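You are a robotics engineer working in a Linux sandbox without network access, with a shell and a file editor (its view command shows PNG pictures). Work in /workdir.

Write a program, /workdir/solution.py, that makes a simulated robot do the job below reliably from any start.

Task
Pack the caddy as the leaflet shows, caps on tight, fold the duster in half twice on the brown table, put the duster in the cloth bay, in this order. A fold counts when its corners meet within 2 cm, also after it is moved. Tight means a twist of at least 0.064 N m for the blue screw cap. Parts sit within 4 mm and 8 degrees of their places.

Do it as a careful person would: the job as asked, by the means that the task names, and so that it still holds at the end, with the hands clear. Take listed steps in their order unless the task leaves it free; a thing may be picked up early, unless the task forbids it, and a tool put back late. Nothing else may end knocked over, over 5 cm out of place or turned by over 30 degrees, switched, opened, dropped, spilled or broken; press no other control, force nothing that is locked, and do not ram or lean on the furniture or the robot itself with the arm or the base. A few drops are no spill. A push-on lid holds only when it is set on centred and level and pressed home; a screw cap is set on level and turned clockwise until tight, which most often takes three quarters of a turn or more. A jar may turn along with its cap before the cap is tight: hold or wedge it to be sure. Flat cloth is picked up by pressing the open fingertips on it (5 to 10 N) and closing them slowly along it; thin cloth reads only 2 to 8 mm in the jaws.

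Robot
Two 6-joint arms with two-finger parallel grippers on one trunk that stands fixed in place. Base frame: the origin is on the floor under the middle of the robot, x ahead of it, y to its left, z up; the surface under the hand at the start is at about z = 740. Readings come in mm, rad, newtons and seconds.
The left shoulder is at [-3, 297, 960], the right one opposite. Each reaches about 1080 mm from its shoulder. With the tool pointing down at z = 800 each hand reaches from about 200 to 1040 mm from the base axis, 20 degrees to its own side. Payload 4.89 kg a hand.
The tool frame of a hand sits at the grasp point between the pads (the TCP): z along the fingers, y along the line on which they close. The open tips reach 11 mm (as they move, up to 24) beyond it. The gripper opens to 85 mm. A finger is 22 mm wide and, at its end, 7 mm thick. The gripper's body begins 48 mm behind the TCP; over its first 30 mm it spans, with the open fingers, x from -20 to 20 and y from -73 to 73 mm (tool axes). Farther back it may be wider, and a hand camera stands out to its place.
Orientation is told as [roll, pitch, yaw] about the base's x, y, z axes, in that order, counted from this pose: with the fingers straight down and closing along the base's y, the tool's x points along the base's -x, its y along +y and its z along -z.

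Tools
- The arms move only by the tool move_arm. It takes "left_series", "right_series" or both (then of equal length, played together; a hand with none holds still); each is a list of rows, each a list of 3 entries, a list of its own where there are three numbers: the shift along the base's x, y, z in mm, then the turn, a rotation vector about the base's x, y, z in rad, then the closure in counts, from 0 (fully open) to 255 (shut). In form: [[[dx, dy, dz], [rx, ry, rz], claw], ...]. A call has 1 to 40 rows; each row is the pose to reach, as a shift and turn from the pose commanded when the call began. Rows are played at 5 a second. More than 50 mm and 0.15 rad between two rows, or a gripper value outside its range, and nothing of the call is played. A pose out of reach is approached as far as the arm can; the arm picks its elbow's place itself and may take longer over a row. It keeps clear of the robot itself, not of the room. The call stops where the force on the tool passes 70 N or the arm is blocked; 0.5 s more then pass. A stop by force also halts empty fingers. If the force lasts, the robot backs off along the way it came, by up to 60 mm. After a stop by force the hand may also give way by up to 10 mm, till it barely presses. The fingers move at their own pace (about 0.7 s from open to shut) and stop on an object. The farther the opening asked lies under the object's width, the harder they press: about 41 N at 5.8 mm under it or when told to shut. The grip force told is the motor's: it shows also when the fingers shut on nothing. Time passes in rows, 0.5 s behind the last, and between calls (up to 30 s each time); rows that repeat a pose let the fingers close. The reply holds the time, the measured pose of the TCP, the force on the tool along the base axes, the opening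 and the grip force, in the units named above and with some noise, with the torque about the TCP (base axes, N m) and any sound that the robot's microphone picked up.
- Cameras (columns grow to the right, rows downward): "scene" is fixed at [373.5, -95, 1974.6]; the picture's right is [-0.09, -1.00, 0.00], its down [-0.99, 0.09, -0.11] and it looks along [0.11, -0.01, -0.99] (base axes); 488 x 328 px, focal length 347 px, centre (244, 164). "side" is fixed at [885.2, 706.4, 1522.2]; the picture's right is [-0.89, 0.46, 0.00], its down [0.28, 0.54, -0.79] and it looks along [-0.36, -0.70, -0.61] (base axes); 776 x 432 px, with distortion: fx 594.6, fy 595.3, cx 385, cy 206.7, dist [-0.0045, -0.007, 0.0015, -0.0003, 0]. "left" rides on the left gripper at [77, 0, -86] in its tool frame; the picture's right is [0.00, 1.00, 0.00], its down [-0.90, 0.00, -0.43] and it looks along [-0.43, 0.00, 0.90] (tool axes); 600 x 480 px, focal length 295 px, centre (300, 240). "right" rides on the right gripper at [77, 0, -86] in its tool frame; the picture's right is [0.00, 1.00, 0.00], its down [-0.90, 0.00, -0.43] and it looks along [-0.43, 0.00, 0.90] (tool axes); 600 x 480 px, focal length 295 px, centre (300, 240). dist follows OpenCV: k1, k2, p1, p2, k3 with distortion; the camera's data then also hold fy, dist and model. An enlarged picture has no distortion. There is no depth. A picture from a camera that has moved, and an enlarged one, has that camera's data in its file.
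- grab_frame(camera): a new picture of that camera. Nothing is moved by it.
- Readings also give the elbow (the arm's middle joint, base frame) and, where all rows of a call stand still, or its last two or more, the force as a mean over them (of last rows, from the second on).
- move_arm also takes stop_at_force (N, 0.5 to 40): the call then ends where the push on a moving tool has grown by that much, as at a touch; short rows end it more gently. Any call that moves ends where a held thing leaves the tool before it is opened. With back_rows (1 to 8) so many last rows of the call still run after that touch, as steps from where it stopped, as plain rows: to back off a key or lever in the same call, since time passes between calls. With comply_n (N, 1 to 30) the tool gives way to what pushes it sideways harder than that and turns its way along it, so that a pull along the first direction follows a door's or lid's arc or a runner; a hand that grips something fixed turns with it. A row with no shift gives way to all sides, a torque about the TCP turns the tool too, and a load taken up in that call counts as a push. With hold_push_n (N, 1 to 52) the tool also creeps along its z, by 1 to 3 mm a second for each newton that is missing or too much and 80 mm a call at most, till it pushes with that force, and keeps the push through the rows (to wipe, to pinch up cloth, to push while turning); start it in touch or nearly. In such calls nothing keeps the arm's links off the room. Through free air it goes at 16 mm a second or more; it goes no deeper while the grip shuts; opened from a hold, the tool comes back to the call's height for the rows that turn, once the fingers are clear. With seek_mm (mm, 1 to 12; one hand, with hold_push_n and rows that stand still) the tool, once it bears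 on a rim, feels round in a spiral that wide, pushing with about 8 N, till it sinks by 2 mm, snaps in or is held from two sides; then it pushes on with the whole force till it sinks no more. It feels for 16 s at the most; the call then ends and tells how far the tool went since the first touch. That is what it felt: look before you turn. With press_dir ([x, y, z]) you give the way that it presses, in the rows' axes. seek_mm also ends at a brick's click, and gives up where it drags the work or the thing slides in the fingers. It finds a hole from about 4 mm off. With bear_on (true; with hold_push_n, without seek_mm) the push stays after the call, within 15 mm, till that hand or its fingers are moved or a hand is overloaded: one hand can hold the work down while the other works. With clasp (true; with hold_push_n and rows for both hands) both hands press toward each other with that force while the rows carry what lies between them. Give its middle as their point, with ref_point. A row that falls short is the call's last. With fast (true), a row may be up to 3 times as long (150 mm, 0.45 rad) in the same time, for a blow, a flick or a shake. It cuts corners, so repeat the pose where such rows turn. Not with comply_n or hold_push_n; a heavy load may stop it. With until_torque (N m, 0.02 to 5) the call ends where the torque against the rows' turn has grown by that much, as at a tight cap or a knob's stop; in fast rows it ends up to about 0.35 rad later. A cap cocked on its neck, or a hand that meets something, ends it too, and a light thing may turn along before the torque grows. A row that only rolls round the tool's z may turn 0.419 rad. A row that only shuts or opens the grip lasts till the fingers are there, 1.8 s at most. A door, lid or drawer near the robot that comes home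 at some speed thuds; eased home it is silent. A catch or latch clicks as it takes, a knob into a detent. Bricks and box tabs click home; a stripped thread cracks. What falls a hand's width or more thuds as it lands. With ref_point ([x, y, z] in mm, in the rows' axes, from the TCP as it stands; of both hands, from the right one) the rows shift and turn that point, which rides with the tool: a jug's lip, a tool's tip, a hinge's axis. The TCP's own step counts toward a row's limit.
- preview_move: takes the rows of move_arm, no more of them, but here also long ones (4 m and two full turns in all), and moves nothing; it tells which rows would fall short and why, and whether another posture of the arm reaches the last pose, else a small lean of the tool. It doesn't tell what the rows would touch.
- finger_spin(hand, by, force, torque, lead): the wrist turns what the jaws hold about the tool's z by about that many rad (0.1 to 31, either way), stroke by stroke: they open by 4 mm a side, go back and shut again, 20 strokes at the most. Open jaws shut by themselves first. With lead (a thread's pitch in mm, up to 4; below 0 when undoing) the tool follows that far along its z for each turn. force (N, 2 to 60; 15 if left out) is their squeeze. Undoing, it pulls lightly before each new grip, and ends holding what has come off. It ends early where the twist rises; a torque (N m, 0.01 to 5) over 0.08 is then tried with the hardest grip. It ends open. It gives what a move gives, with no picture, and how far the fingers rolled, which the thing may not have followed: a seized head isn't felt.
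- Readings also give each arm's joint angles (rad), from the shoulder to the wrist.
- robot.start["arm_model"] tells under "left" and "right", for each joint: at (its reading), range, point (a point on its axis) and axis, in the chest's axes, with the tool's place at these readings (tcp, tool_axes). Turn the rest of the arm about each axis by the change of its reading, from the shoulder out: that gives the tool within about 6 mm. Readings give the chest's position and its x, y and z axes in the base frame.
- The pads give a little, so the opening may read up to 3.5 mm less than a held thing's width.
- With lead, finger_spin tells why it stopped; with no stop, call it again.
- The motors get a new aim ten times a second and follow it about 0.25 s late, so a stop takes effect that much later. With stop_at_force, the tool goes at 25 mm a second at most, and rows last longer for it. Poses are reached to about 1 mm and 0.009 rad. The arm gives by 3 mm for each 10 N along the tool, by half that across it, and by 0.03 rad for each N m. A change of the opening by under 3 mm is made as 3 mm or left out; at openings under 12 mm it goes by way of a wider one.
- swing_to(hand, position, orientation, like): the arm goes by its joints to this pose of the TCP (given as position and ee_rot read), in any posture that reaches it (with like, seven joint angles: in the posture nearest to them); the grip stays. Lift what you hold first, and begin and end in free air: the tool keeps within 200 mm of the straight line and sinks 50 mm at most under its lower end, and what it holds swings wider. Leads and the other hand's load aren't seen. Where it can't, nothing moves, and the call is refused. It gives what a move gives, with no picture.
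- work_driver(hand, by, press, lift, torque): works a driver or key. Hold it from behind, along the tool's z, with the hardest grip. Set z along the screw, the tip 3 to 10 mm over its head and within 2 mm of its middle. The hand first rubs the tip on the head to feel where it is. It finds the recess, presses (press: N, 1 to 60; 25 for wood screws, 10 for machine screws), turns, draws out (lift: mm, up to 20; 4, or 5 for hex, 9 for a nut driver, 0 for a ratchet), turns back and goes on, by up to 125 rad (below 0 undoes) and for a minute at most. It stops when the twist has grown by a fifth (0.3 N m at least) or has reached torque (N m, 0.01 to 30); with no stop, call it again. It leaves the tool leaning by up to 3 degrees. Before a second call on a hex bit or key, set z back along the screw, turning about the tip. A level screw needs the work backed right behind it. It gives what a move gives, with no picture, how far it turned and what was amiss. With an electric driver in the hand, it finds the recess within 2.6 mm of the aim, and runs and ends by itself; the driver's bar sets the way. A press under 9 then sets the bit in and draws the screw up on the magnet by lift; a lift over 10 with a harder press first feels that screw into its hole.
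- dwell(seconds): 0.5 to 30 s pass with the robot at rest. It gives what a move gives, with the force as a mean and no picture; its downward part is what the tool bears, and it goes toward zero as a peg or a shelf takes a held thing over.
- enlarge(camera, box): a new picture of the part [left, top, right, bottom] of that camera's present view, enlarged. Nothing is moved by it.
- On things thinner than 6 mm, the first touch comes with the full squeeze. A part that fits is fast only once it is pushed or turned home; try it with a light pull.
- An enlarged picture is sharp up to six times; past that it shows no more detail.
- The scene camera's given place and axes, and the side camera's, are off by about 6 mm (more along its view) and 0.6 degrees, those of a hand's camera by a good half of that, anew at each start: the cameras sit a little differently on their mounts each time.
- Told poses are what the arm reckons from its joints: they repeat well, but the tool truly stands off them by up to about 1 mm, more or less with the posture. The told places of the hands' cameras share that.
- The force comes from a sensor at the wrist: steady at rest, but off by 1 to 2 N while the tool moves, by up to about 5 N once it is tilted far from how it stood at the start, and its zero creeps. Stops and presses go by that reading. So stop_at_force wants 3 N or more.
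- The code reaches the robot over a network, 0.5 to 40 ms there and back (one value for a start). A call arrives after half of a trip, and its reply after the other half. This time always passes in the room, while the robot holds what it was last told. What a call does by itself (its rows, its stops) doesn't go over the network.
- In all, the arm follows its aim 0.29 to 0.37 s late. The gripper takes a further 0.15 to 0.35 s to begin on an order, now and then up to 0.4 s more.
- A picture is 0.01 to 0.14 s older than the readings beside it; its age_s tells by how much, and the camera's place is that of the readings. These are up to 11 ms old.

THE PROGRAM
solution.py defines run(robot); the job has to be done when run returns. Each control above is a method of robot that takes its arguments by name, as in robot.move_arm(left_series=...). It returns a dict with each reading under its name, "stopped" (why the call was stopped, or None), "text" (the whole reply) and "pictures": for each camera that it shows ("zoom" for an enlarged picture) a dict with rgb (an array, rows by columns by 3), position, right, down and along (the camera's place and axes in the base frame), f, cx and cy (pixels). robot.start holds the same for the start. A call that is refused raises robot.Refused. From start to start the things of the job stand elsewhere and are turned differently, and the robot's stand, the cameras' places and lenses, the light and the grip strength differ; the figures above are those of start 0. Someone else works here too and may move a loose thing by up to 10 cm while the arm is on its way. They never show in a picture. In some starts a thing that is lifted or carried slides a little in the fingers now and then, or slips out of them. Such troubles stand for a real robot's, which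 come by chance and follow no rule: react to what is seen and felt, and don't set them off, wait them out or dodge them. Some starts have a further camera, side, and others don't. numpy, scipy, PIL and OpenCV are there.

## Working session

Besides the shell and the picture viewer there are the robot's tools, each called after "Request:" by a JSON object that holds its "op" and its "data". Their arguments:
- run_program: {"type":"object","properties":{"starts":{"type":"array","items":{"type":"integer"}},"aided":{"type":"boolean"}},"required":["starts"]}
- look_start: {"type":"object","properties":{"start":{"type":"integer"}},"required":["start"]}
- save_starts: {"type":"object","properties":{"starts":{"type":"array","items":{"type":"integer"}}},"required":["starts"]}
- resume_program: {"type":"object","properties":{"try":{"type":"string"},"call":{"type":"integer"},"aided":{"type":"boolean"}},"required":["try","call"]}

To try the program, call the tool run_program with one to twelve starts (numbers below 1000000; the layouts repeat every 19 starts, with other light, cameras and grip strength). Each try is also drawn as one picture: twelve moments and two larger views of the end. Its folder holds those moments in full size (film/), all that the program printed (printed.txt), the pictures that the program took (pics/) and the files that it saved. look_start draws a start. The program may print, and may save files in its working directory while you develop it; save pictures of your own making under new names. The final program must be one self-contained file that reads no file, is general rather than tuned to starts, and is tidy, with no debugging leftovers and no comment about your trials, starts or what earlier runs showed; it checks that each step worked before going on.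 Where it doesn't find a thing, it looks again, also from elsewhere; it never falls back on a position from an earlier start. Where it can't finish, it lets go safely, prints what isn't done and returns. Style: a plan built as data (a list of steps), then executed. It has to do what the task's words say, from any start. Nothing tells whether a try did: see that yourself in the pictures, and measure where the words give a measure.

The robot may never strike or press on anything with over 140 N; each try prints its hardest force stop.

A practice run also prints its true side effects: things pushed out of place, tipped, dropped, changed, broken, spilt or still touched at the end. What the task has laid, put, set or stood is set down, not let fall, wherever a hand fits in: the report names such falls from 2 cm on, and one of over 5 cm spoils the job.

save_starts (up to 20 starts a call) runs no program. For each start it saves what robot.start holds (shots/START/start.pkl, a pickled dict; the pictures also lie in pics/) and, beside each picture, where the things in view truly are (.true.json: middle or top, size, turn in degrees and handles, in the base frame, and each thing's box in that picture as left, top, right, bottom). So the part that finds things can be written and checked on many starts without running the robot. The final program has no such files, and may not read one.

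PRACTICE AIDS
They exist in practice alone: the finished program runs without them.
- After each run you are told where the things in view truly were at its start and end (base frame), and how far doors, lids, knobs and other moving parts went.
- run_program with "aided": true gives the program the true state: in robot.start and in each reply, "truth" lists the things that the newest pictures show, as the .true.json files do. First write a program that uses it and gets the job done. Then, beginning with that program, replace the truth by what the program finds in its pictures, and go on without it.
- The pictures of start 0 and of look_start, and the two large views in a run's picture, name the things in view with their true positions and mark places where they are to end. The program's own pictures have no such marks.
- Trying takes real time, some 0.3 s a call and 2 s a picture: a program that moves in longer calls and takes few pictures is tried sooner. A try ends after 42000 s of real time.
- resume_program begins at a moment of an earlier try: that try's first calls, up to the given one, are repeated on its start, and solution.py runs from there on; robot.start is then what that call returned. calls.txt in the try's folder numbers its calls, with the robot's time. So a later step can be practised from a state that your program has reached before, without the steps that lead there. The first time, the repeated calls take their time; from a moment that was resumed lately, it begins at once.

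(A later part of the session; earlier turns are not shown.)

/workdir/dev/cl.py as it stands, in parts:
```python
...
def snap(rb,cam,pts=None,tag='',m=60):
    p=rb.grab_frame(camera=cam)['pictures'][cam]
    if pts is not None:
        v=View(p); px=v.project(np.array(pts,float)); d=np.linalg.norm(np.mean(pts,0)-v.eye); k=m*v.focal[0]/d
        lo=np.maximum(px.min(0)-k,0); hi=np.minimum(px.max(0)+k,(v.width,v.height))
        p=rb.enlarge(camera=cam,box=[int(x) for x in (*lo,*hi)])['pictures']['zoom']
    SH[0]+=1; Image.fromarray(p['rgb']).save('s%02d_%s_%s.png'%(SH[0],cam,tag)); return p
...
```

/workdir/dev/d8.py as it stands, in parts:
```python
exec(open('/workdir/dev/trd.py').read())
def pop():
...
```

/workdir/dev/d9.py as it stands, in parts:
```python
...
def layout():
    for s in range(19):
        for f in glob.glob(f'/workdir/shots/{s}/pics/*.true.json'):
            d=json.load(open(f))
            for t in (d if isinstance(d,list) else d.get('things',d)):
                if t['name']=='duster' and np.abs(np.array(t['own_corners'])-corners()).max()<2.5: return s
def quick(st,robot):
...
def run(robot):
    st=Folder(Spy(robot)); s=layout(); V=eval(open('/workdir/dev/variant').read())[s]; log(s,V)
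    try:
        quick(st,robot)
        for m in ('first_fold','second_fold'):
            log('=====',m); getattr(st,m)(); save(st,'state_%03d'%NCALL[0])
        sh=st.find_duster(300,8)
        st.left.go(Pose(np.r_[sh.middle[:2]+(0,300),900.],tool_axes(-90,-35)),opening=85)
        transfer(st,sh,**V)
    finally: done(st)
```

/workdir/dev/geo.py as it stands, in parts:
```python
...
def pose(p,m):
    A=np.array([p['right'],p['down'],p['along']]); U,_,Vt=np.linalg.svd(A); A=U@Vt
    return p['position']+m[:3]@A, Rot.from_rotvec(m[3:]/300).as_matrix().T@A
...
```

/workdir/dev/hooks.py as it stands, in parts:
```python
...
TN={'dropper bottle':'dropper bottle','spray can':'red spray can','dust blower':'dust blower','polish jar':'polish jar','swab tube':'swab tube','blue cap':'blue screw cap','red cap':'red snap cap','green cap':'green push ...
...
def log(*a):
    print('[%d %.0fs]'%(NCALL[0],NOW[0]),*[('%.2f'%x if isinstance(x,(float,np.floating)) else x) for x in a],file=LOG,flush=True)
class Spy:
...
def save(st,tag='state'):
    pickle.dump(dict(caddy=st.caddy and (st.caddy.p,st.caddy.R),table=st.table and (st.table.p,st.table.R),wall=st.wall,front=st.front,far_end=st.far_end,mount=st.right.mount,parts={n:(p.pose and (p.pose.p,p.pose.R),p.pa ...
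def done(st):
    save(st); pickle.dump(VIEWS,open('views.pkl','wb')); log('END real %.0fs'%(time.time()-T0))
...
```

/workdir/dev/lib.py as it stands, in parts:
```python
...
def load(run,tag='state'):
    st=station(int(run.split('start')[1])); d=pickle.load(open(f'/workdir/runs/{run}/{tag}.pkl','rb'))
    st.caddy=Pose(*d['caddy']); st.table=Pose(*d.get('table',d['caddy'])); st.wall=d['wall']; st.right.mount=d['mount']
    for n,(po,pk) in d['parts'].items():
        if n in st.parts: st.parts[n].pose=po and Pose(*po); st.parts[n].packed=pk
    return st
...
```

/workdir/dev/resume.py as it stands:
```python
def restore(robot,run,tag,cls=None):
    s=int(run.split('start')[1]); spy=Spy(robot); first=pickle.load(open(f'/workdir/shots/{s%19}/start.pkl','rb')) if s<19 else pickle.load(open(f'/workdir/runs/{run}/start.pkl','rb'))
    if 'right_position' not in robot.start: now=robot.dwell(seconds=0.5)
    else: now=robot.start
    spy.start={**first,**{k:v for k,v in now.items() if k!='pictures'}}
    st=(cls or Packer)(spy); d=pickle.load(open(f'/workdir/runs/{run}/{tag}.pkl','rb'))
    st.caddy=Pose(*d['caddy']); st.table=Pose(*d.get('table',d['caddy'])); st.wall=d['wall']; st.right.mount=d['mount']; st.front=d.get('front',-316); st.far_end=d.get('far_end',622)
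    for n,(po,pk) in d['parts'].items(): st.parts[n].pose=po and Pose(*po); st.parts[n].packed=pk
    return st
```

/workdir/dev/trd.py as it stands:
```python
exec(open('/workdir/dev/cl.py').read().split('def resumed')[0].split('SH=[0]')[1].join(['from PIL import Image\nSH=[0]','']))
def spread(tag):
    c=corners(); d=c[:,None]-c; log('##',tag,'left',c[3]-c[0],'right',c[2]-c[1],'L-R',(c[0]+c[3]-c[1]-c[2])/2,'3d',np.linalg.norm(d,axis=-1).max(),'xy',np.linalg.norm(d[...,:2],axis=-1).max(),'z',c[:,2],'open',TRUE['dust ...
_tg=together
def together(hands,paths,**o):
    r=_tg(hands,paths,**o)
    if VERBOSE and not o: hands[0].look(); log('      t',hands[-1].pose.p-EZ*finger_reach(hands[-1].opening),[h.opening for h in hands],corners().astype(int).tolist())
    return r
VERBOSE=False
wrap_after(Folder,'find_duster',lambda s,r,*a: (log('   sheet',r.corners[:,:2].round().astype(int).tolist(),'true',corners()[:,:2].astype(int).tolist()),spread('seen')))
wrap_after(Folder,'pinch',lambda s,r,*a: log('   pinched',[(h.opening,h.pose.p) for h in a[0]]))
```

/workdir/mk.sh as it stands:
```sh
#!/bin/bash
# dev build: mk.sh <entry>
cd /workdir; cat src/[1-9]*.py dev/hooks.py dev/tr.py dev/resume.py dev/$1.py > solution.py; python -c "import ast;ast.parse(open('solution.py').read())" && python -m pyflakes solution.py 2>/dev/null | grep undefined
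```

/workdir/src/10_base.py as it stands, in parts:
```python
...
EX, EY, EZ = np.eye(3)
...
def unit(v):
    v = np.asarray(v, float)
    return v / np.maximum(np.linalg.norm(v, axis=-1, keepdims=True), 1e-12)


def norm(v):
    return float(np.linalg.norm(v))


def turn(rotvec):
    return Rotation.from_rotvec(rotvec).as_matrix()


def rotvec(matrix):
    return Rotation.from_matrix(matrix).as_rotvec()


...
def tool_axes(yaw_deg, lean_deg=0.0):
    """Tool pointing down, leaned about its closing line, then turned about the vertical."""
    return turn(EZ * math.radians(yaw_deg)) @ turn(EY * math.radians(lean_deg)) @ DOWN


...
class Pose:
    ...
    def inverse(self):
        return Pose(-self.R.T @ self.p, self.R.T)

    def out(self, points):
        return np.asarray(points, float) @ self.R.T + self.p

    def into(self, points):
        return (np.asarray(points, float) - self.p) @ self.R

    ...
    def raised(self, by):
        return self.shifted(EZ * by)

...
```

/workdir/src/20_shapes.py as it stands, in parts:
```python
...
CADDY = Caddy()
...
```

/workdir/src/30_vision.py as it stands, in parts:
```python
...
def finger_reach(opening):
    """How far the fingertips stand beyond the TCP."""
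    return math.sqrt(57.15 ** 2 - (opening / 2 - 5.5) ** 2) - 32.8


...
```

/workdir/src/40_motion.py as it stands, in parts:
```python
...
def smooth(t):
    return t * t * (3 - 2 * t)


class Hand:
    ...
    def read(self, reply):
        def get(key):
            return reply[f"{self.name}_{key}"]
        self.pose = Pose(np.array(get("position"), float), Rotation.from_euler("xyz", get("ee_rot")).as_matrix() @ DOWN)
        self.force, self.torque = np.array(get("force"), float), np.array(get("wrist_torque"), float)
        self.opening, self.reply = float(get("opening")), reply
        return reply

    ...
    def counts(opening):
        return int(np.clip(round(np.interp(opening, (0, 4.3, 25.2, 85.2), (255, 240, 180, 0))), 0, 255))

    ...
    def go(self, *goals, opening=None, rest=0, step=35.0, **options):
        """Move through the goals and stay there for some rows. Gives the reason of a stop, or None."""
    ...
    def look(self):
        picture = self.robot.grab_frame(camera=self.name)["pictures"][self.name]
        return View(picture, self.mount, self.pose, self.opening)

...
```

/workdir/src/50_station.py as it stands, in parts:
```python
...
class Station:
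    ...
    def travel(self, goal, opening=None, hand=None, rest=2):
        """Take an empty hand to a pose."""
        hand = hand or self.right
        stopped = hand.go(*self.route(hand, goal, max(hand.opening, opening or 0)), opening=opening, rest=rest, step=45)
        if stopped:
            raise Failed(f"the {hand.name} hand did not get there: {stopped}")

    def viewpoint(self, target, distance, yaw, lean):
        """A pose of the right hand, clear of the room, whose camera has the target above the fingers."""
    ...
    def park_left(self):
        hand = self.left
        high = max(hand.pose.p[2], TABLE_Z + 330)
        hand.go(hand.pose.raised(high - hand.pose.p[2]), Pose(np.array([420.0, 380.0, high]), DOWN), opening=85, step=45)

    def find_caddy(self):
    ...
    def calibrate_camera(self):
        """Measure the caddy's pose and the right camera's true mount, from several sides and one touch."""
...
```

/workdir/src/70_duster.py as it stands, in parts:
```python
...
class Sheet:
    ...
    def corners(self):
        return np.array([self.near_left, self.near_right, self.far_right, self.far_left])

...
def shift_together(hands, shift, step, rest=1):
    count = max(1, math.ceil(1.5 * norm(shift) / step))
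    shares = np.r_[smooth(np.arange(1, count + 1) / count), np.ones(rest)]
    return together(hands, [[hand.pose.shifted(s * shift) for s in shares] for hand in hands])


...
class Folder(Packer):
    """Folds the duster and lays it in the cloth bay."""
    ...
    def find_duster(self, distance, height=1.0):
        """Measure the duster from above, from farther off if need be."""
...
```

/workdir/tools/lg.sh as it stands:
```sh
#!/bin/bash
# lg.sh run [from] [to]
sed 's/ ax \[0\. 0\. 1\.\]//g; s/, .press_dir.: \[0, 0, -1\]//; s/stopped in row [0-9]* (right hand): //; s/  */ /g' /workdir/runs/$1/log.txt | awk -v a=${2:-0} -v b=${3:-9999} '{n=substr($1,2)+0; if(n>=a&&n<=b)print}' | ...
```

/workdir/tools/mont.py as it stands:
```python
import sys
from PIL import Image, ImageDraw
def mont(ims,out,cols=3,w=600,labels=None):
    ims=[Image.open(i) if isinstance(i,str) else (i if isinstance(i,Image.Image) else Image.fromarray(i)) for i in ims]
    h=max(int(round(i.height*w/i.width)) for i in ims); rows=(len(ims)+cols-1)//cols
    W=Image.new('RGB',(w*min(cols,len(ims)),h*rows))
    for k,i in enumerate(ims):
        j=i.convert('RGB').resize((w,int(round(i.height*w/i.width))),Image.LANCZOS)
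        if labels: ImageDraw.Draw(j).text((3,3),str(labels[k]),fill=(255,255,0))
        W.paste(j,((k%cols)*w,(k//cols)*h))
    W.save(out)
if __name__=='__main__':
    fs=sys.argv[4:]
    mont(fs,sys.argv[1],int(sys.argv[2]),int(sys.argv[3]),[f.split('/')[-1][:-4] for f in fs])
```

```bash
cd /workdir; W=200 tools/lg.sh 021_start6 5 12; W=200 tools/lg.sh 021_start10 15 21; W=200 tools/lg.sh 021_start3 32 49 | grep '\] \[\['; grep -h "move_arm.*hold_push" runs/021_start[0134578]/log.txt | awk 'NR%6==1' | cut -c1-130; python tools/mont.py view/b.png 4 400 runs/021_start3/s0[1-6]*.png runs/021_start0/s06* runs/021_start5/s06*
```

```text
[5 13s] sheet [[525, 130], [563, -195], [887, -164], [849, 159]] true [[520, 128], [556, -194], [877, -164], [841, 158]]
[5 13s] ## seen left [321. 30. -1.] right [321. 30. 0.] L-R [-36. 322. 0.5] 3d 461.21 xy 461.21 z [742. 741. 741. 741.] open 1.00 top 742.00
[9 32s] move_arm {'hold_push_n': 7.0} -> [ 866.9 -104.4 765. ] F [-0.7 0.2 7.9] Tz 0.00 w 36.00
[10 35s] move_arm {'hold_push_n': 7.0} -> [ 848.7 -106.2 766.5] F [ 1.4 -0.2 6.7] Tz 0.01 w 0.00
[10 35s] pinched [(0.0, array([828.9, 94.7, 765.2])), (0.0, array([ 848.7, -106.2, 766.5]))]
[11 36s] move_arm {} -> the held thing left the tool; the commanded pose is now the measured one [ 837.1 -107.1 803.4] F [-0.4 -0.5 0. ] Tz -0.01 w 0.00
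[15 54s] sheet [[383, 120], [388, -199], [551, -202], [543, 121]] true [[383, 129], [402, -194], [388, -193], [378, 125]]
[15 54s] ## seen left [-5. -4. 3.] right [-14. 1. 12.] L-R [-14.5 320.5 -3.5] 3d 323.56 xy 323.56 z [742. 741. 753. 745.] open 0.54 top 756.00
[18 62s] move_arm {'hold_push_n': 7.0} -> [464.2 102.4 763.8] F [-1.5 -0.7 5.7] Tz -0.01 w 41.60
[19 65s] move_arm {'hold_push_n': 7.0} -> [464.7 81.6 766.8] F [0. 2.3 6.8] Tz -0.01 w 2.40
[19 65s] pinched [(2.4, array([464.7, 81.6, 766.8]))]
[34 108s] [[551, -127, 745], [555, -135, 741], [541, -136, 743], [545, -138, 744]] 8.50 [ 573.2 -109.6 768.6]
[37 111s] [[600, -71, 909], [606, -71, 891], [592, -74, 894], [595, -75, 894]] 8.10 [623.7 -58.1 941.1]
[42 120s] [[760, -299, 822], [766, -293, 802], [752, -296, 803], [755, -298, 805]] 8.10 [ 783.7 -285.3 854.5]
[45 123s] [[694, -370, 750], [722, -351, 748], [701, -351, 747], [703, -353, 746]] 8.90 [ 717.5 -353.8 776.8]
[49 129s] [[692, -370, 747], [720, -355, 751], [702, -350, 748], [702, -353, 747]] 80.30 [ 715.8 -353.4 765.1]
[7 27s]     move_arm {'hold_push_n': 7.0} ->   [785.6  -8.8 764.1] F [-1.4 -0.5  6.8] Tz 0.03 w 36.40
[46 123s]     move_arm {'hold_push_n': 3} ->   [ 689.5 -318.9  774.7] F [0.8 1.8 2.8] Tz 0.02 w 7.60
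[31 100s]     move_arm {'hold_push_n': 7} ->   [476.3 -55.2 756.5] F [-0.6 -0.2  7.2] Tz 0.01 w 80.70
[20 66s]     move_arm {'hold_push_n': 7.0} ->   [610.1 133.6 763.6] F [-2.2 -0.5  7.8] Tz -0.04 w 42.50
[7 27s]     move_arm {'hold_push_n': 7.0} ->   [808.6 -11.9 764. ] F [-0.7 -1.2  6.3] Tz 0.03 w 36.00
[44 113s]     move_arm {'hold_push_n': 3} ->   [ 721.9 -326.   774.6] F [1.4 1.7 3.1] Tz 0.01 w 6.10
[29 92s]     move_arm {'hold_push_n': 7} ->   [447.1 -76.4 759.5] F [-1.7  0.2  5.5] Tz 0.06 w 71.00
[18 64s]     move_arm {'hold_push_n': 7.0} ->   [448.4 228.3 763.1] F [-1.1 -1.1  7.7] Tz -0.01 w 42.50
[9 31s]     move_arm {'hold_push_n': 7.0} ->   [ 872.6 -106.1  763.5] F [-0.1  0.2  7.1] Tz 0.02 w 36.40
[48 126s]     move_arm {'hold_push_n': 3} ->   [ 730.3 -365.1  777.8] F [1.4 2.  4. ] Tz 0.02 w 6.80
```

View /workdir/view/b.png

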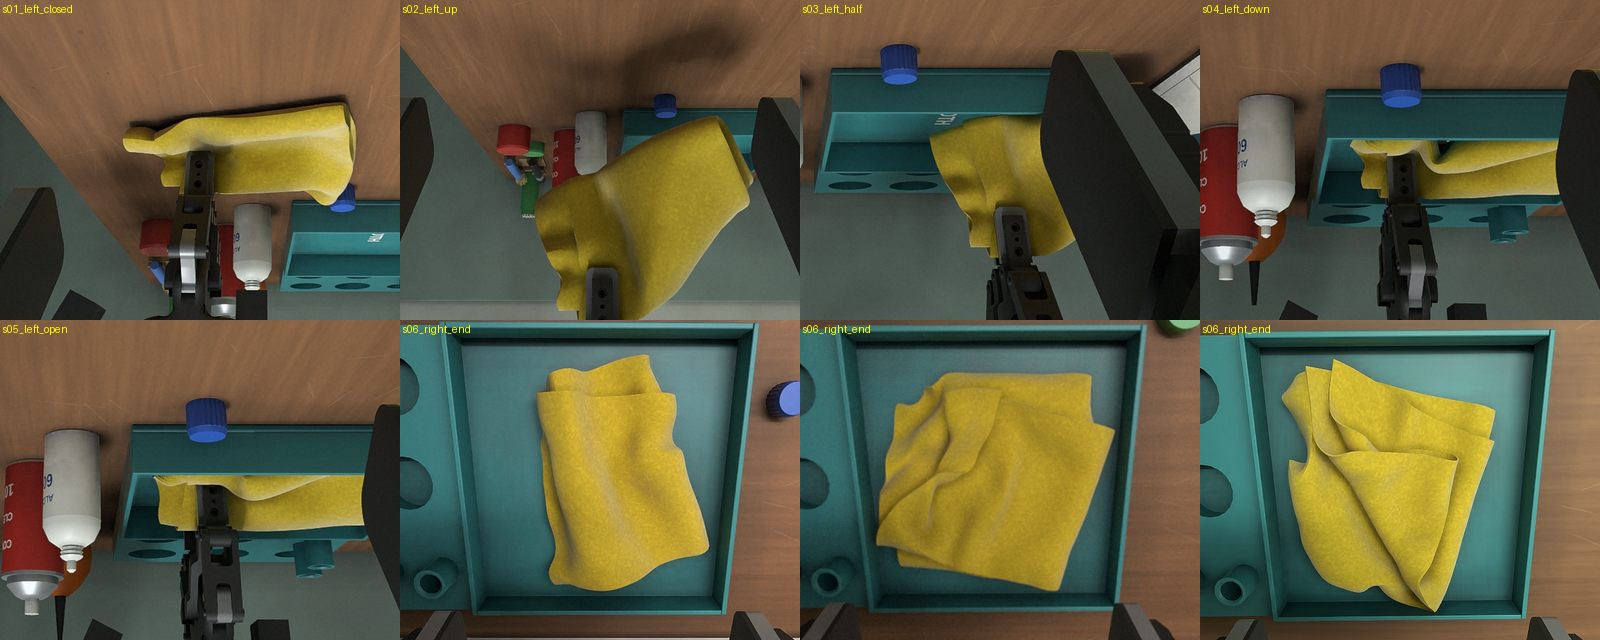

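```bash
cd /workdir && cat > dev/h1.py <<'E'
exec(open('/workdir/dev/trd.py').read())
import json,glob
def layout():
    for s in range(19):
        for f in glob.glob(f'/workdir/shots/{s}/pics/*.true.json'):
            d=json.load(open(f))
            for t in (d if isinstance(d,list) else d.get('things',d)):
                if t['name']=='duster' and np.abs(np.array(t['own_corners'])-corners()).max()<2.5: return s
def quick(st):
    st.find_caddy(); st.calibrate_camera(); st.wall=-255; st.front=-310; st.far_end=622
    for n,p in st.parts.items():
        t=TRUE.get(TN[n])
        if t and p.stands: p.pose=Pose(np.r_[t['centre'][:2],740.])
def peek(st,tag,cam='left',off=60,m=130):
    snap(st.robot,cam,[st.right.pose.out(EZ*off)] if cam=='left' else None,tag,m); c=corners(); d=c[:,None]-c
    log('##',tag,'3d %.0f'%np.linalg.norm(d,axis=-1).max(),'p',np.linalg.norm(c[[0,1]]-c[[3,2]],axis=1).round(),'c0',c[0].astype(int).tolist(),'rel',(c[1:]-c[0]).astype(int).tolist(),'top',TRUE['duster']['top_z'],'w',st.left.opening,st.right.opening,'tip',(st.right.pose.p-EZ*finger_reach(st.right.opening)).round())
def axes(d,side):
    x=side*np.cross(EZ,d); return np.c_[x,np.cross(-EZ,x),-EZ]
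def gather(st,hands,points,d,sides,W,shift=0,F=7,top=6,z=None):
    tools=[Pose(np.r_[p[:2],st.table_z+finger_reach(W)+(top if z is None else z)],axes(d,s)) for p,s in zip(points,sides)]
    for h,t in reversed(list(zip(hands,tools))): st.travel(t.raised(70),W,h,rest=0)
    shift_together(hands,-70*EZ,25,2); o=dict(hold_push_n=F) if z is None else {}
    for _ in range(3 if o else 0):
        together(hands,[[h.pose]*6 for h in hands],**o)
        if min(h.force[2] for h in hands)>F-2: break
    n=int(W/7)+3; claws=np.r_[np.linspace(hands[0].claw,255,n+1)[1:],255,255]
    rows=[[(d*min(i/(n-1),1)*shift+(0 if o else EZ*(finger_reach(W*max(0,1-(i+1)/n))-finger_reach(W)))).tolist(),[0,0,0],int(k)] for i,k in enumerate(claws)]
    r=st.robot.move_arm(**{h.name+'_series':rows for h in hands},**o)
    for h in hands: h.read(r); h.claw=255
    log('closed',[(h.opening,round(h.pose.p[2]-23.8-st.table_z,1)) for h in hands])
def track(hands,centre,R,path,rest=0):
    """hands ride on a frame; path: list of Pose of the frame"""
    rel=[Pose(centre,R).inverse()@h.pose for h in hands]; path=path+[path[-1]]*rest
    while path:
        s=together(hands,[[x@r for x in path[:40]] for r in rel]); path=path[40:]
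        if s: log('STOP',s); return s
def seg(a,b,step=25,ts=.1):
    r=rotvec(b.R@a.R.T); n=max(1,math.ceil(1.5*max(norm(b.p-a.p)/step,norm(r)/ts)))
    return [Pose(a.p+s*(b.p-a.p),turn(s*r)@a.R) for s in smooth(np.arange(1,n+1)/n)]
def tips(hands): return np.mean([h.pose.p for h in hands],0)-EZ*finger_reach(0)
def lay(st,hands,d,L,end,way,drag=45,zend=5,wopen=24,sweep=22,tag='',arc=0,cam='left',clear=20):
    """d: present direction that is to become way"""
    c=tips(hands); now=Pose(c); M=turn(EZ*math.atan2(np.cross(d,way)[2],d@way))
    up=Pose(np.r_[(c-d*arc)[:2],max(c[2],end[2])+L+clear+arc*.3])
    track(hands,c,np.eye(3),seg(now,up,22),1); peek(st,tag+'up',cam,100)
    c=tips(hands); first=Pose(end-way*(L+drag)+EZ*(L+4),M); over=first.raised(c[2]-first.p[2])
    ts=np.linspace(0,1,17)[1:]; tot=L+drag
    path=seg(Pose(c),over,30)+[over]*2+seg(over,first,15)
    path+=[Pose(end-way*tot*(1-s)+EZ*(zend+(L+4-zend)*(1-s)**.8),M) for s in smooth(ts)]
    track(hands,c,np.eye(3),path,1); peek(st,tag+'down',cam,20)
    for h in hands: h.claw=h.counts(wopen)
    shift_together(hands,0*EZ,1,4)
    if sweep: shift_together(hands,way*sweep,7)
    shift_together(hands,90*EZ,35,0); peek(st,tag+'free',cam,110)
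def fold1(st,W=44,inset=36,**k):
    sh=st.find_duster(450); st.back=max(st.back,st.table.into(sh.far_right)[0]+22)
    across=unit(sh.leftward); d=-unit(unit(sh.ahead)+np.cross(across,EZ))
    pts=[sh.edge((sh.near_left+sh.far_left)/2,across)-inset*across,sh.edge((sh.near_right+sh.far_right)/2,-across)+inset*across]
    hands=[st.left,st.right]; gather(st,hands,pts,d,(-1,1),W)
    lay(st,hands,d,161-W/2,st.table.out((-170,430,0)),-st.table.R[:,0],tag='f1',cam='scene',**k); st.park_left()
def watch(st,p): st.left.go(Pose(np.r_[p[:2],900.],tool_axes(-90,-35)),opening=85)
def fold2(st,W=56,off=0,**k):
    sh=st.find_duster(380,4); d=unit(sh.far_left-sh.far_right); mid=(sh.far_left+sh.far_right)/2
    ex=np.cross(d,EZ); a,b=sh.edge(mid-ex*60,ex),sh.edge(mid-ex*60,-ex); p=(a+b)/2+ex*off
    watch(st,p+(-60,380,0))
    gather(st,[st.right],[p],d,(1,),W)
    lay(st,[st.right],d,161-W/2,st.table.out((-100,490,0)),st.table.R[:,1],tag='f2',**k)
def stow(st,W=40,e=3,shift=.5,z=None,off=0,**k):
    sh=st.find_duster(300,10); d=unit(sh.leftward); mid=(sh.near_left+sh.far_left)/2+unit(sh.ahead)*off
    edge=sh.edge(mid,d); length=(edge-sh.edge(sh.middle,-d))@d; log('length',length)
    gather(st,[st.right],[edge-d*(W/2-e)],d,(1,),W,shift=-shift*W,z=z,top=8); peek(st,'tclosed',off=20)
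    bay=st.caddy@Pose(CADDY.BAY); L=length-W/2; way=-bay.R[:,0]
    lay(st,[st.right],d,L,bay.p+way*(L-length/2+6),way,drag=20,tag='t',arc=70,clear=50,sweep=14,zend=7,**k)
    st.travel(st.viewpoint(bay.p,300,0,8),85); st.right.look(); peek(st,'end','right')
def run(robot):
    st=Folder(Spy(robot)); s=layout(); V=eval(open('/workdir/dev/variant').read())[s]; log(s,V)
    try:
        quick(st); save(st,'state_%03d'%NCALL[0])
        for f,v in zip((fold1,fold2,stow),V): log('=====',f.__name__); f(st,**v); save(st,'state_%03d'%NCALL[0])
    finally: done(st)
E
cat > dev/variant <<'E'
{0:[{},{},dict(W=40,shift=.5)],
1:[dict(W=36,inset=25),dict(W=48),dict(W=40,shift=-.5)],
3:[dict(W=52,inset=50),dict(W=64),dict(W=40,z=4,shift=0)],
7:[{},dict(off=25),dict(W=54,shift=.5)],
}
E
./mk.sh h1
```

```text
(no output)
```

Request:
{"op": "run_program", "data": {"starts": [0,1,3,7], "aided": true}}

```text
start 0: the program ran to its end; ended at 190 s after 75 calls; force stops 0; side effects: none; picture: runs/022_start0/film.png
truly, at the start (base frame, mm): dropper bottle middle [524.0, -175.0, 785.0], turned 159.0 degrees; red spray can middle [521.0, -246.0, 793.0], turned -53.0 degrees; dust blower middle [550.0, -386.0, 796.0], turned -77.0 degrees; polish jar middle [549.0, -483.0, 764.0], turned -93.0 degrees; swab tube middle [526.0, -563.0, 778.0], turned -131.0 degrees; soft dusting brush middle [442.0, -434.0, 759.0], turned -2.0 degrees; stiff flux brush middle [478.0, -435.0, 759.0], turned -2.0 degrees; blue screw cap middle [465.0, -153.0, 750.0], turned -114.0 degrees; red snap cap middle [433.0, -266.0, 755.0], turned -157.0 degrees; green push cap middle [587.0, -145.0, 748.0], turned 104.0 degrees; duster middle [630.0, 72.0, 741.0], its own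 corners [[440.0, 213.0, 742.0], [489.0, -107.0, 741.0], [809.0, -63.0, 741.0], [760.0, 256.0, 741.0]], 100% lying open; brown table top [744.0, -170.0, 740.0], turned -90.0 degrees; cloth bay top [709.0, -283.0, 746.0], turned -90.0 degrees; brush rest middle [461.0, -420.0, 749.0], turned -92.0 degrees; teal caddy middle [709.0, -360.0, 766.0], turned -90.0 degrees; label middle [652.0, 375.0, 815.0], turned -90.0 degrees
truly, at the end (base frame, mm): dropper bottle middle [524.0, -175.0, 785.0], turned 159.0 degrees; red spray can middle [521.0, -246.0, 793.0], turned -53.0 degrees; dust blower middle [550.0, -386.0, 796.0], turned -77.0 degrees; polish jar middle [549.0, -483.0, 764.0], turned -93.0 degrees; swab tube middle [526.0, -563.0, 778.0], turned -131.0 degrees; soft dusting brush middle [442.0, -434.0, 759.0], turned -2.0 degrees; stiff flux brush middle [478.0, -435.0, 759.0], turned -2.0 degrees; blue screw cap middle [465.0, -153.0, 750.0], turned -114.0 degrees; red snap cap middle [433.0, -266.0, 755.0], turned -157.0 degrees; green push cap middle [587.0, -145.0, 748.0], turned 104.0 degrees; duster middle [685.0, -295.0, 755.0], its own corners [[745.0, -203.0, 747.0], [771.0, -208.0, 747.0], [760.0, -218.0, 749.0], [721.0, -226.0, 747.0]], 27% lying open; brown table top [744.0, -170.0, 740.0], turned -90.0 degrees; cloth bay top [694.0, -281.0, 746.0], turned -88.0 degrees; label middle [652.0, 375.0, 815.0], turned -90.0 degrees; mailer right inner wall middle [556.0, 511.0, 741.0], turned to 0.0 degrees (shut 90.0, open 0.0); wire reel middle [504.0, 395.0, 750.0], turned -90.0 degrees
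truly, parts that move: mailer right inner wall turns from 90 (shut) to 0 (open) degrees: 0 at the start, 0 to 0 on the way, 0 at the end

start 1: the program ran to its end; ended at 191 s after 75 calls; force stops 0; side effects: none; picture: runs/022_start1/film.png
truly, at the start (base frame, mm): dropper bottle middle [515.0, -220.0, 785.0], turned 104.0 degrees; red spray can middle [499.0, -285.0, 793.0], turned -97.0 degrees; dust blower middle [504.0, -374.0, 796.0], turned -99.0 degrees; polish jar middle [503.0, -467.0, 764.0], turned -89.0 degrees; swab tube middle [515.0, -548.0, 778.0], turned -178.0 degrees; soft dusting brush middle [380.0, -454.0, 759.0], turned 5.0 degrees; stiff flux brush middle [416.0, -451.0, 759.0], turned 5.0 degrees; blue screw cap middle [461.0, -177.0, 750.0], turned -1.0 degrees; red snap cap middle [403.0, -265.0, 755.0], turned -92.0 degrees; green push cap middle [402.0, -334.0, 748.0], turned 150.0 degrees; duster middle [589.0, 70.0, 741.0], its own corners [[439.0, 253.0, 742.0], [410.0, -69.0, 741.0], [731.0, -105.0, 741.0], [760.0, 216.0, 741.0]], 100% lying open; brown table top [694.0, -170.0, 740.0], turned -90.0 degrees; cloth bay top [659.0, -283.0, 746.0], turned -90.0 degrees; brush rest middle [397.0, -438.0, 749.0], turned -85.0 degrees; teal caddy middle [659.0, -360.0, 766.0], turned -90.0 degrees; label middle [602.0, 375.0, 815.0], turned -90.0 degrees
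truly, at the end (base frame, mm): dropper bottle middle [515.0, -220.0, 785.0], turned 104.0 degrees; red spray can middle [499.0, -285.0, 793.0], turned -97.0 degrees; dust blower middle [504.0, -374.0, 796.0], turned -99.0 degrees; polish jar middle [503.0, -467.0, 764.0], turned -89.0 degrees; swab tube middle [515.0, -548.0, 778.0], turned -178.0 degrees; soft dusting brush middle [380.0, -454.0, 759.0], turned 5.0 degrees; stiff flux brush middle [416.0, -451.0, 759.0], turned 5.0 degrees; blue screw cap middle [461.0, -177.0, 750.0], turned -1.0 degrees; red snap cap middle [403.0, -265.0, 755.0], turned -92.0 degrees; green push cap middle [402.0, -334.0, 748.0], turned 150.0 degrees; duster middle [674.0, -230.0, 764.0], its own corners [[598.0, -93.0, 741.0], [709.0, -130.0, 741.0], [651.0, -213.0, 765.0], [740.0, -210.0, 774.0]], 28% lying open; brown table top [694.0, -170.0, 740.0], turned -90.0 degrees; cloth bay top [659.0, -283.0, 746.0], turned -90.0 degrees; label middle [602.0, 375.0, 815.0], turned -90.0 degrees; mailer right inner wall middle [506.0, 511.0, 741.0], turned to 0.0 degrees (shut 90.0, open 0.0); wire reel middle [454.0, 395.0, 750.0], turned -90.0 degrees
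truly, parts that move: mailer right inner wall turns from 90 (shut) to 0 (open) degrees: 0 at the start, 0 to 0 on the way, 0 at the end

start 3: the program ran to its end; ended at 193 s after 76 calls; force stops 0; side effects: none; picture: runs/022_start3/film.png
truly, at the start (base frame, mm): dropper bottle middle [615.0, -258.0, 785.0], turned -92.0 degrees; red spray can middle [586.0, -331.0, 793.0], turned -90.0 degrees; dust blower middle [604.0, -444.0, 796.0], turned -102.0 degrees; polish jar middle [602.0, -536.0, 764.0], turned -87.0 degrees; swab tube middle [499.0, -617.0, 778.0], turned -28.0 degrees; soft dusting brush middle [486.0, -509.0, 759.0], turned 0.0 degrees; stiff flux brush middle [522.0, -509.0, 759.0], turned 0.0 degrees; blue screw cap middle [699.0, -194.0, 750.0], turned -167.0 degrees; red snap cap middle [510.0, -319.0, 755.0], turned 51.0 degrees; green push cap middle [527.0, -398.0, 748.0], turned 42.0 degrees; duster middle [707.0, -5.0, 741.0], its own corners [[530.0, 153.0, 742.0], [550.0, -170.0, 741.0], [873.0, -156.0, 741.0], [853.0, 166.0, 741.0]], 100% lying open; brown table top [794.0, -220.0, 740.0], turned -90.0 degrees; cloth bay top [759.0, -333.0, 746.0], turned -90.0 degrees; brush rest middle [505.0, -494.0, 749.0], turned -90.0 degrees; label middle [702.0, 325.0, 815.0], turned -90.0 degrees; wire reel middle [554.0, 345.0, 750.0], turned -90.0 degrees
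truly, at the end (base frame, mm): dropper bottle middle [615.0, -258.0, 785.0], turned -92.0 degrees; red spray can middle [586.0, -331.0, 793.0], turned -90.0 degrees; dust blower middle [604.0, -444.0, 796.0], turned -102.0 degrees; polish jar middle [602.0, -536.0, 764.0], turned -87.0 degrees; swab tube middle [499.0, -617.0, 778.0], turned -28.0 degrees; soft dusting brush middle [486.0, -509.0, 759.0], turned 0.0 degrees; stiff flux brush middle [522.0, -509.0, 759.0], turned 0.0 degrees; blue screw cap middle [699.0, -194.0, 750.0], turned -167.0 degrees; red snap cap middle [510.0, -319.0, 755.0], turned 51.0 degrees; green push cap middle [527.0, -398.0, 748.0], turned 42.0 degrees; duster middle [739.0, -329.0, 754.0], its own corners [[828.0, -243.0, 747.0], [794.0, -243.0, 747.0], [800.0, -239.0, 747.0], [801.0, -275.0, 747.0]], 27% lying open; brown table top [794.0, -220.0, 740.0], turned -90.0 degrees; cloth bay top [749.0, -332.0, 746.0], turned -88.0 degrees; label middle [702.0, 325.0, 815.0], turned -90.0 degrees; wire reel middle [554.0, 345.0, 750.0], turned -90.0 degrees; mailer right inner wall middle [606.0, 461.0, 741.0], turned to 0.0 degrees (shut 90.0, open 0.0)
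truly, parts that move: mailer right front ear turns from 90 (shut) to 0 (open) degrees: -0 at the start, -0 to -0 on the way, -0 at the end; mailer right inner wall turns from 90 (shut) to 0 (open) degrees: 0 at the start, 0 to 0 on the way, 0 at the end

start 7: the program ran to its end; ended at 187 s after 75 calls; force stops 0; side effects: none; picture: runs/022_start7/film.png
truly, at the start (base frame, mm): dropper bottle middle [461.0, -157.0, 785.0], turned -103.0 degrees; red spray can middle [311.0, -93.0, 793.0], turned 116.0 degrees; dust blower middle [427.0, -336.0, 796.0], turned -159.0 degrees; polish jar middle [452.0, -419.0, 764.0], turned -75.0 degrees; swab tube middle [486.0, -579.0, 778.0], turned 178.0 degrees; soft dusting brush middle [340.0, -473.0, 759.0], turned -8.0 degrees; stiff flux brush middle [376.0, -478.0, 759.0], turned -8.0 degrees; blue screw cap middle [468.0, -216.0, 750.0], turned -124.0 degrees; red snap cap middle [345.0, -271.0, 755.0], turned 174.0 degrees; green push cap middle [337.0, -332.0, 748.0], turned 151.0 degrees; duster middle [533.0, 80.0, 741.0], its own corners [[368.0, 249.0, 742.0], [367.0, -74.0, 741.0], [690.0, -82.0, 741.0], [691.0, 241.0, 741.0]], 100% lying open; brown table top [644.0, -170.0, 740.0], turned -90.0 degrees; cloth bay top [609.0, -283.0, 746.0], turned -90.0 degrees; brush rest middle [361.0, -461.0, 749.0], turned -98.0 degrees; teal caddy middle [609.0, -360.0, 766.0], turned -90.0 degrees; cleaning kit leaflet middle [830.0, -310.0, 873.0], turned -89.0 degrees
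truly, at the end (base frame, mm): dropper bottle middle [461.0, -157.0, 785.0], turned -103.0 degrees; red spray can middle [311.0, -93.0, 793.0], turned 116.0 degrees; dust blower middle [427.0, -336.0, 796.0], turned -159.0 degrees; polish jar middle [452.0, -419.0, 764.0], turned -75.0 degrees; swab tube middle [486.0, -579.0, 778.0], turned 178.0 degrees; soft dusting brush middle [340.0, -473.0, 759.0], turned -8.0 degrees; stiff flux brush middle [376.0, -478.0, 759.0], turned -8.0 degrees; blue screw cap middle [468.0, -216.0, 750.0], turned -124.0 degrees; red snap cap middle [345.0, -271.0, 755.0], turned 174.0 degrees; green push cap middle [337.0, -332.0, 748.0], turned 151.0 degrees; duster middle [586.0, -293.0, 761.0], its own corners [[485.0, -244.0, 781.0], [666.0, -272.0, 748.0], [628.0, -221.0, 747.0], [621.0, -259.0, 756.0]], 23% lying open; brown table top [644.0, -170.0, 740.0], turned -90.0 degrees; cloth bay top [590.0, -281.0, 746.0], turned -87.0 degrees; label middle [552.0, 375.0, 815.0], turned -90.0 degrees; mailer right inner wall middle [456.0, 511.0, 741.0], turned to 0.0 degrees (shut 90.0, open 0.0); wire reel middle [404.0, 395.0, 750.0], turned -90.0 degrees
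truly, parts that move: mailer right inner wall turns from 90 (shut) to 0 (open) degrees: 0 at the start, 0 to 0 on the way, 0 at the end
```

```bash
cd /workdir; for r in runs/022_*; do echo "== $r"; W=170 tools/lg.sh $(basename $r) | grep -v "move_arm {\|sheet\|=====\|## seen\|caddy" | cut -d' ' -f3- ; tail -2 $r/printed.txt; done
```

```text
== runs/022_start0
0 [{}, {}, {'W': 40, 'shift': 0.5}]
closed [(2.4, np.float64(1.9)), (3.6, np.float64(4.1))]
## f1up 3d 340 p [32. 43.] c0 [582, 241, 750] rel [[27, -318, -9], [62, -334, 11], [29, -14, 4]] top 908.00 w 2.40 1.90 tip [646. -56. 900.]
## f1down 3d 341 p [19. 32.] c0 [679, 250, 741] rel [[21, -323, 0], [-5, -341, 0], [-2, -19, 2]] top 755.00 w 2.40 1.90 tip [538. -57. 747.]
## f1free 3d 341 p [19. 32.] c0 [679, 250, 741] rel [[21, -323, 0], [-5, -341, 0], [-2, -19, 2]] top 753.00 w 24.40 24.00 tip [516. -58. 836.]
closed [(3.1, np.float64(2.8))]
## f2up 3d 53 p [19. 25.] c0 [676, 86, 745] rel [[4, -40, -4], [-20, -36, 0], [-5, 8, 17]] top 914.00 w 85.20 3.10 tip [606. 82. 891.]
## f2down 3d 54 p [29. 30.] c0 [673, -16, 741] rel [[-7, -1, 0], [-35, -7, 9], [4, 29, 0]] top 771.00 w 85.20 4.00 tip [605. 129. 747.]
## f2free 3d 59 p [29. 26.] c0 [669, -2, 741] rel [[-15, -23, 0], [-39, -12, 2], [4, 29, 0]] top 773.00 w 85.20 24.00 tip [605. 152. 836.]
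length 182.26
closed [(4.0, np.float64(3.4))]
## tclosed 3d 58 p [28. 26.] c0 [662, -8, 741] rel [[-17, -22, 0], [-40, -9, 2], [5, 28, 0]] top 769.00 w 85.20 4.00 tip [624. 134. 743.]
## tup 3d 43 p [23. 23.] c0 [653, 72, 832] rel [[-11, -4, -18], [-16, -21, -4], [2, 6, 22]] top 998.00 w 85.20 2.90 tip [600. 66. 975.]
## tdown 3d 52 p [33. 16.] c0 [760, -207, 747] rel [[25, -6, 0], [13, -17, 2], [-24, -22, 0]] top 775.00 w 85.20 2.90 tip [ 631. -283. 753.]
## tfree 3d 53 p [33. 15.] c0 [745, -203, 747] rel [[26, -5, 0], [15, -15, 2], [-24, -23, 0]] top 775.00 w 85.20 23.60 tip [ 616. -284. 842.]
## end 3d 53 p [33. 15.] c0 [745, -203, 747] rel [[26, -5, 0], [15, -15, 2], [-24, -23, 0]] top 775.00 w 85.20 85.20 tip [ 731. -283. 937.]
END real 1095s
== runs/022_start1
1 [{'W': 36, 'inset': 25}, {'W': 48}, {'W': 40, 'shift': -0.5}]
closed [(2.2, np.float64(2.9)), (2.2, np.float64(2.1))]
## f1up 3d 326 p [11. 4.] c0 [595, 237, 752] rel [[-32, -320, 3], [-32, -324, 2], [8, -5, 6]] top 914.00 w 2.20 2.20 tip [571. -68. 901.]
## f1down 3d 327 p [6. 5.] c0 [631, 242, 741] rel [[4, -323, 0], [7, -327, 2], [-5, -3, 2]] top 757.00 w 2.20 2.20 tip [489. -68. 744.]
## f1free 3d 328 p [7. 5.] c0 [630, 243, 741] rel [[5, -324, 0], [8, -328, 2], [-5, -4, 2]] top 754.00 w 24.40 23.70 tip [467. -68. 834.]
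closed [(9.2, np.float64(2.4))]
## f2up 3d 283 p [135. 135.] c0 [621, 223, 741] rel [[-1, -283, 0], [9, -149, 9], [16, -132, 21]] top 909.00 w 84.40 9.20 tip [560. 76. 894.]
## f2down 3d 218 p [160. 51.] c0 [540, 138, 741] rel [[82, -202, 0], [86, -151, 2], [99, -125, 5]] top 786.00 w 84.40 9.20 tip [557. 130. 745.]
## f2free 3d 219 p [160. 50.] c0 [540, 150, 741] rel [[79, -204, 0], [84, -154, 0], [97, -127, 1]] top 787.00 w 84.40 24.10 tip [556. 152. 834.]
length 142.36
closed [(4.4, np.float64(3.4))]
## tclosed 3d 220 p [156. 58.] c0 [555, 167, 741] rel [[87, -202, 0], [98, -146, 11], [95, -124, 3]] top 787.00 w 84.40 4.40 tip [624. 113. 742.]
## tup 3d 223 p [ 61. 145.] c0 [557, 169, 741] rel [[84, -204, 0], [84, -155, 137], [31, -36, 39]] top 954.00 w 84.40 2.20 tip [575. 62. 935.]
## tdown 3d 187 p [187. 102.] c0 [598, -93, 741] rel [[111, -37, 0], [60, -122, 24], [141, -118, 35]] top 794.00 w 84.40 2.20 tip [ 601. -283. 752.]
## tfree 3d 187 p [187. 104.] c0 [598, -93, 741] rel [[111, -37, 0], [53, -120, 24], [142, -117, 33]] top 791.00 w 84.40 24.40 tip [ 586. -284. 842.]
## end 3d 187 p [187. 104.] c0 [598, -93, 741] rel [[111, -37, 0], [53, -120, 24], [142, -117, 33]] top 791.00 w 84.40 84.40 tip [ 681. -282. 936.]
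END real 1081s
== runs/022_start3
3 [{'W': 52, 'inset': 50}, {'W': 64}, {'W': 40, 'z': 4, 'shift': 0}]
closed [(6.3, np.float64(2.0)), (3.0, np.float64(1.6))]
## f1up 3d 326 p [56. 40.] c0 [696, 160, 753] rel [[-5, -301, 0], [24, -325, 13], [34, -45, 3]] top 911.00 w 1.90 3.00 tip [ 711. -119. 893.]
## f1down 3d 335 p [26. 14.] c0 [718, 192, 741] rel [[-8, -324, 0], [1, -335, 1], [-1, -26, 2]] top 767.00 w 1.90 3.00 tip [590. -92. 745.]
## f1free 3d 346 p [26. 26.] c0 [718, 192, 741] rel [[-8, -324, 0], [-23, -345, 0], [0, -26, 2]] top 763.00 w 24.10 23.70 tip [568. -92. 835.]
closed [(3.0, np.float64(2.5))]
## f2up 3d 88 p [39. 43.] c0 [715, 63, 741] rel [[-5, -50, 10], [-30, -83, 0], [6, -28, 26]] top 913.00 w 84.40 3.00 tip [646. 24. 887.]
## f2down 3d 51 p [10. 25.] c0 [729, -27, 741] rel [[3, -23, 1], [-12, -43, 0], [9, 4, 0]] top 788.00 w 84.40 3.30 tip [659. 80. 750.]
## f2free 3d 42 p [ 9. 21.] c0 [729, -26, 741] rel [[4, -19, 2], [-9, -35, 0], [9, 3, 0]] top 780.00 w 84.40 24.10 tip [658. 102. 835.]
length 172.54
closed [(4.1, np.float64(6.9))]
## tclosed 3d 39 p [ 8. 19.] c0 [729, -14, 741] rel [[3, -19, 2], [-10, -33, 0], [8, 2, 0]] top 780.00 w 84.40 4.10 tip [665. 97. 746.]
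## tup 3d 43 p [36. 9.] c0 [723, 46, 811] rel [[8, -11, 32], [11, -18, 27], [-16, 16, 28]] top 989.00 w 84.40 3.30 tip [657. 27. 967.]
## tdown 3d 42 p [42. 7.] c0 [839, -247, 747] rel [[-34, 2, 0], [-28, 5, 0], [-28, -31, 0]] top 781.00 w 84.40 3.30 tip [ 687. -333. 755.]
## tfree 3d 42 p [42. 7.] c0 [828, -243, 747] rel [[-34, 0, 0], [-28, 4, 0], [-27, -32, 0]] top 780.00 w 84.40 24.10 tip [ 672. -332. 843.]
## end 3d 42 p [42. 7.] c0 [828, -243, 747] rel [[-34, 0, 0], [-28, 4, 0], [-27, -32, 0]] top 780.00 w 84.40 85.10 tip [ 782. -332. 936.]
END real 1228s
== runs/022_start7
7 [{}, {'off': 25}, {'W': 54, 'shift': 0.5}]
closed [(1.9, np.float64(2.0)), (3.1, np.float64(1.8))]
## f1up 3d 331 p [21. 15.] c0 [519, 248, 750] rel [[7, -323, 1], [5, -331, 13], [17, -12, 4]] top 910.00 w 1.90 2.40 tip [530. -49. 898.]
## f1down 3d 334 p [12. 16.] c0 [581, 243, 741] rel [[5, -324, 0], [-7, -334, 0], [-4, -11, 2]] top 758.00 w 1.90 2.90 tip [439. -57. 744.]
## f1free 3d 333 p [11. 13.] c0 [580, 242, 741] rel [[0, -324, 0], [-10, -333, 0], [-5, -10, 2]] top 754.00 w 24.00 23.50 tip [417. -57. 834.]
closed [(8.4, np.float64(2.4))]
## f2up 3d 204 p [104. 86.] c0 [592, 188, 741] rel [[8, -204, 0], [5, -119, 14], [-36, -96, 16]] top 911.00 w 85.20 7.70 tip [527. 79. 891.]
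## f2down 3d 202 p [151. 32.] c0 [552, 171, 741] rel [[38, -198, 0], [15, -176, 2], [-2, -151, 8]] top 788.00 w 85.20 7.70 tip [507. 130. 745.]
## f2free 3d 204 p [154. 32.] c0 [552, 185, 741] rel [[36, -201, 0], [13, -179, 2], [-5, -154, 7]] top 788.00 w 85.20 23.50 tip [506. 152. 835.]
length 206.55
closed [(7.2, np.float64(4.0))]
## tclosed 3d 178 p [122. 33.] c0 [538, 152, 766] rel [[47, -170, -25], [26, -145, -23], [9, -120, -19]] top 788.00 w 85.20 7.20 tip [513. 125. 743.]
## tup 3d 280 p [141. 144.] c0 [549, 82, 1015] rel [[-28, -50, -274], [35, -26, -147], [-2, -32, -137]] top 1028.00 w 85.20 6.70 tip [524. 54. 992.]
## tdown 3d 181 p [133. 64.] c0 [507, -251, 777] rel [[177, -27, -29], [140, 25, -30], [131, -13, -20]] top 792.00 w 85.20 6.70 tip [ 527. -282. 754.]
## tfree 3d 186 p [139. 64.] c0 [485, -244, 781] rel [[181, -28, -33], [143, 23, -34], [136, -15, -25]] top 789.00 w 85.20 23.50 tip [ 511. -282. 842.]
## end 3d 186 p [139. 64.] c0 [485, -244, 781] rel [[181, -28, -33], [143, 23, -34], [136, -15, -25]] top 789.00 w 85.20 84.70 tip [ 632. -284. 936.]
END real 1123s
```

```bash
cd /workdir; python tools/mont.py view/b.png 6 330 runs/022_start0/s0[3-9]*.png runs/022_start0/s11* runs/022_start1/s0[3-6]*.png runs/022_start3/s0[4-9]*.png
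```

```text
(no output)
```

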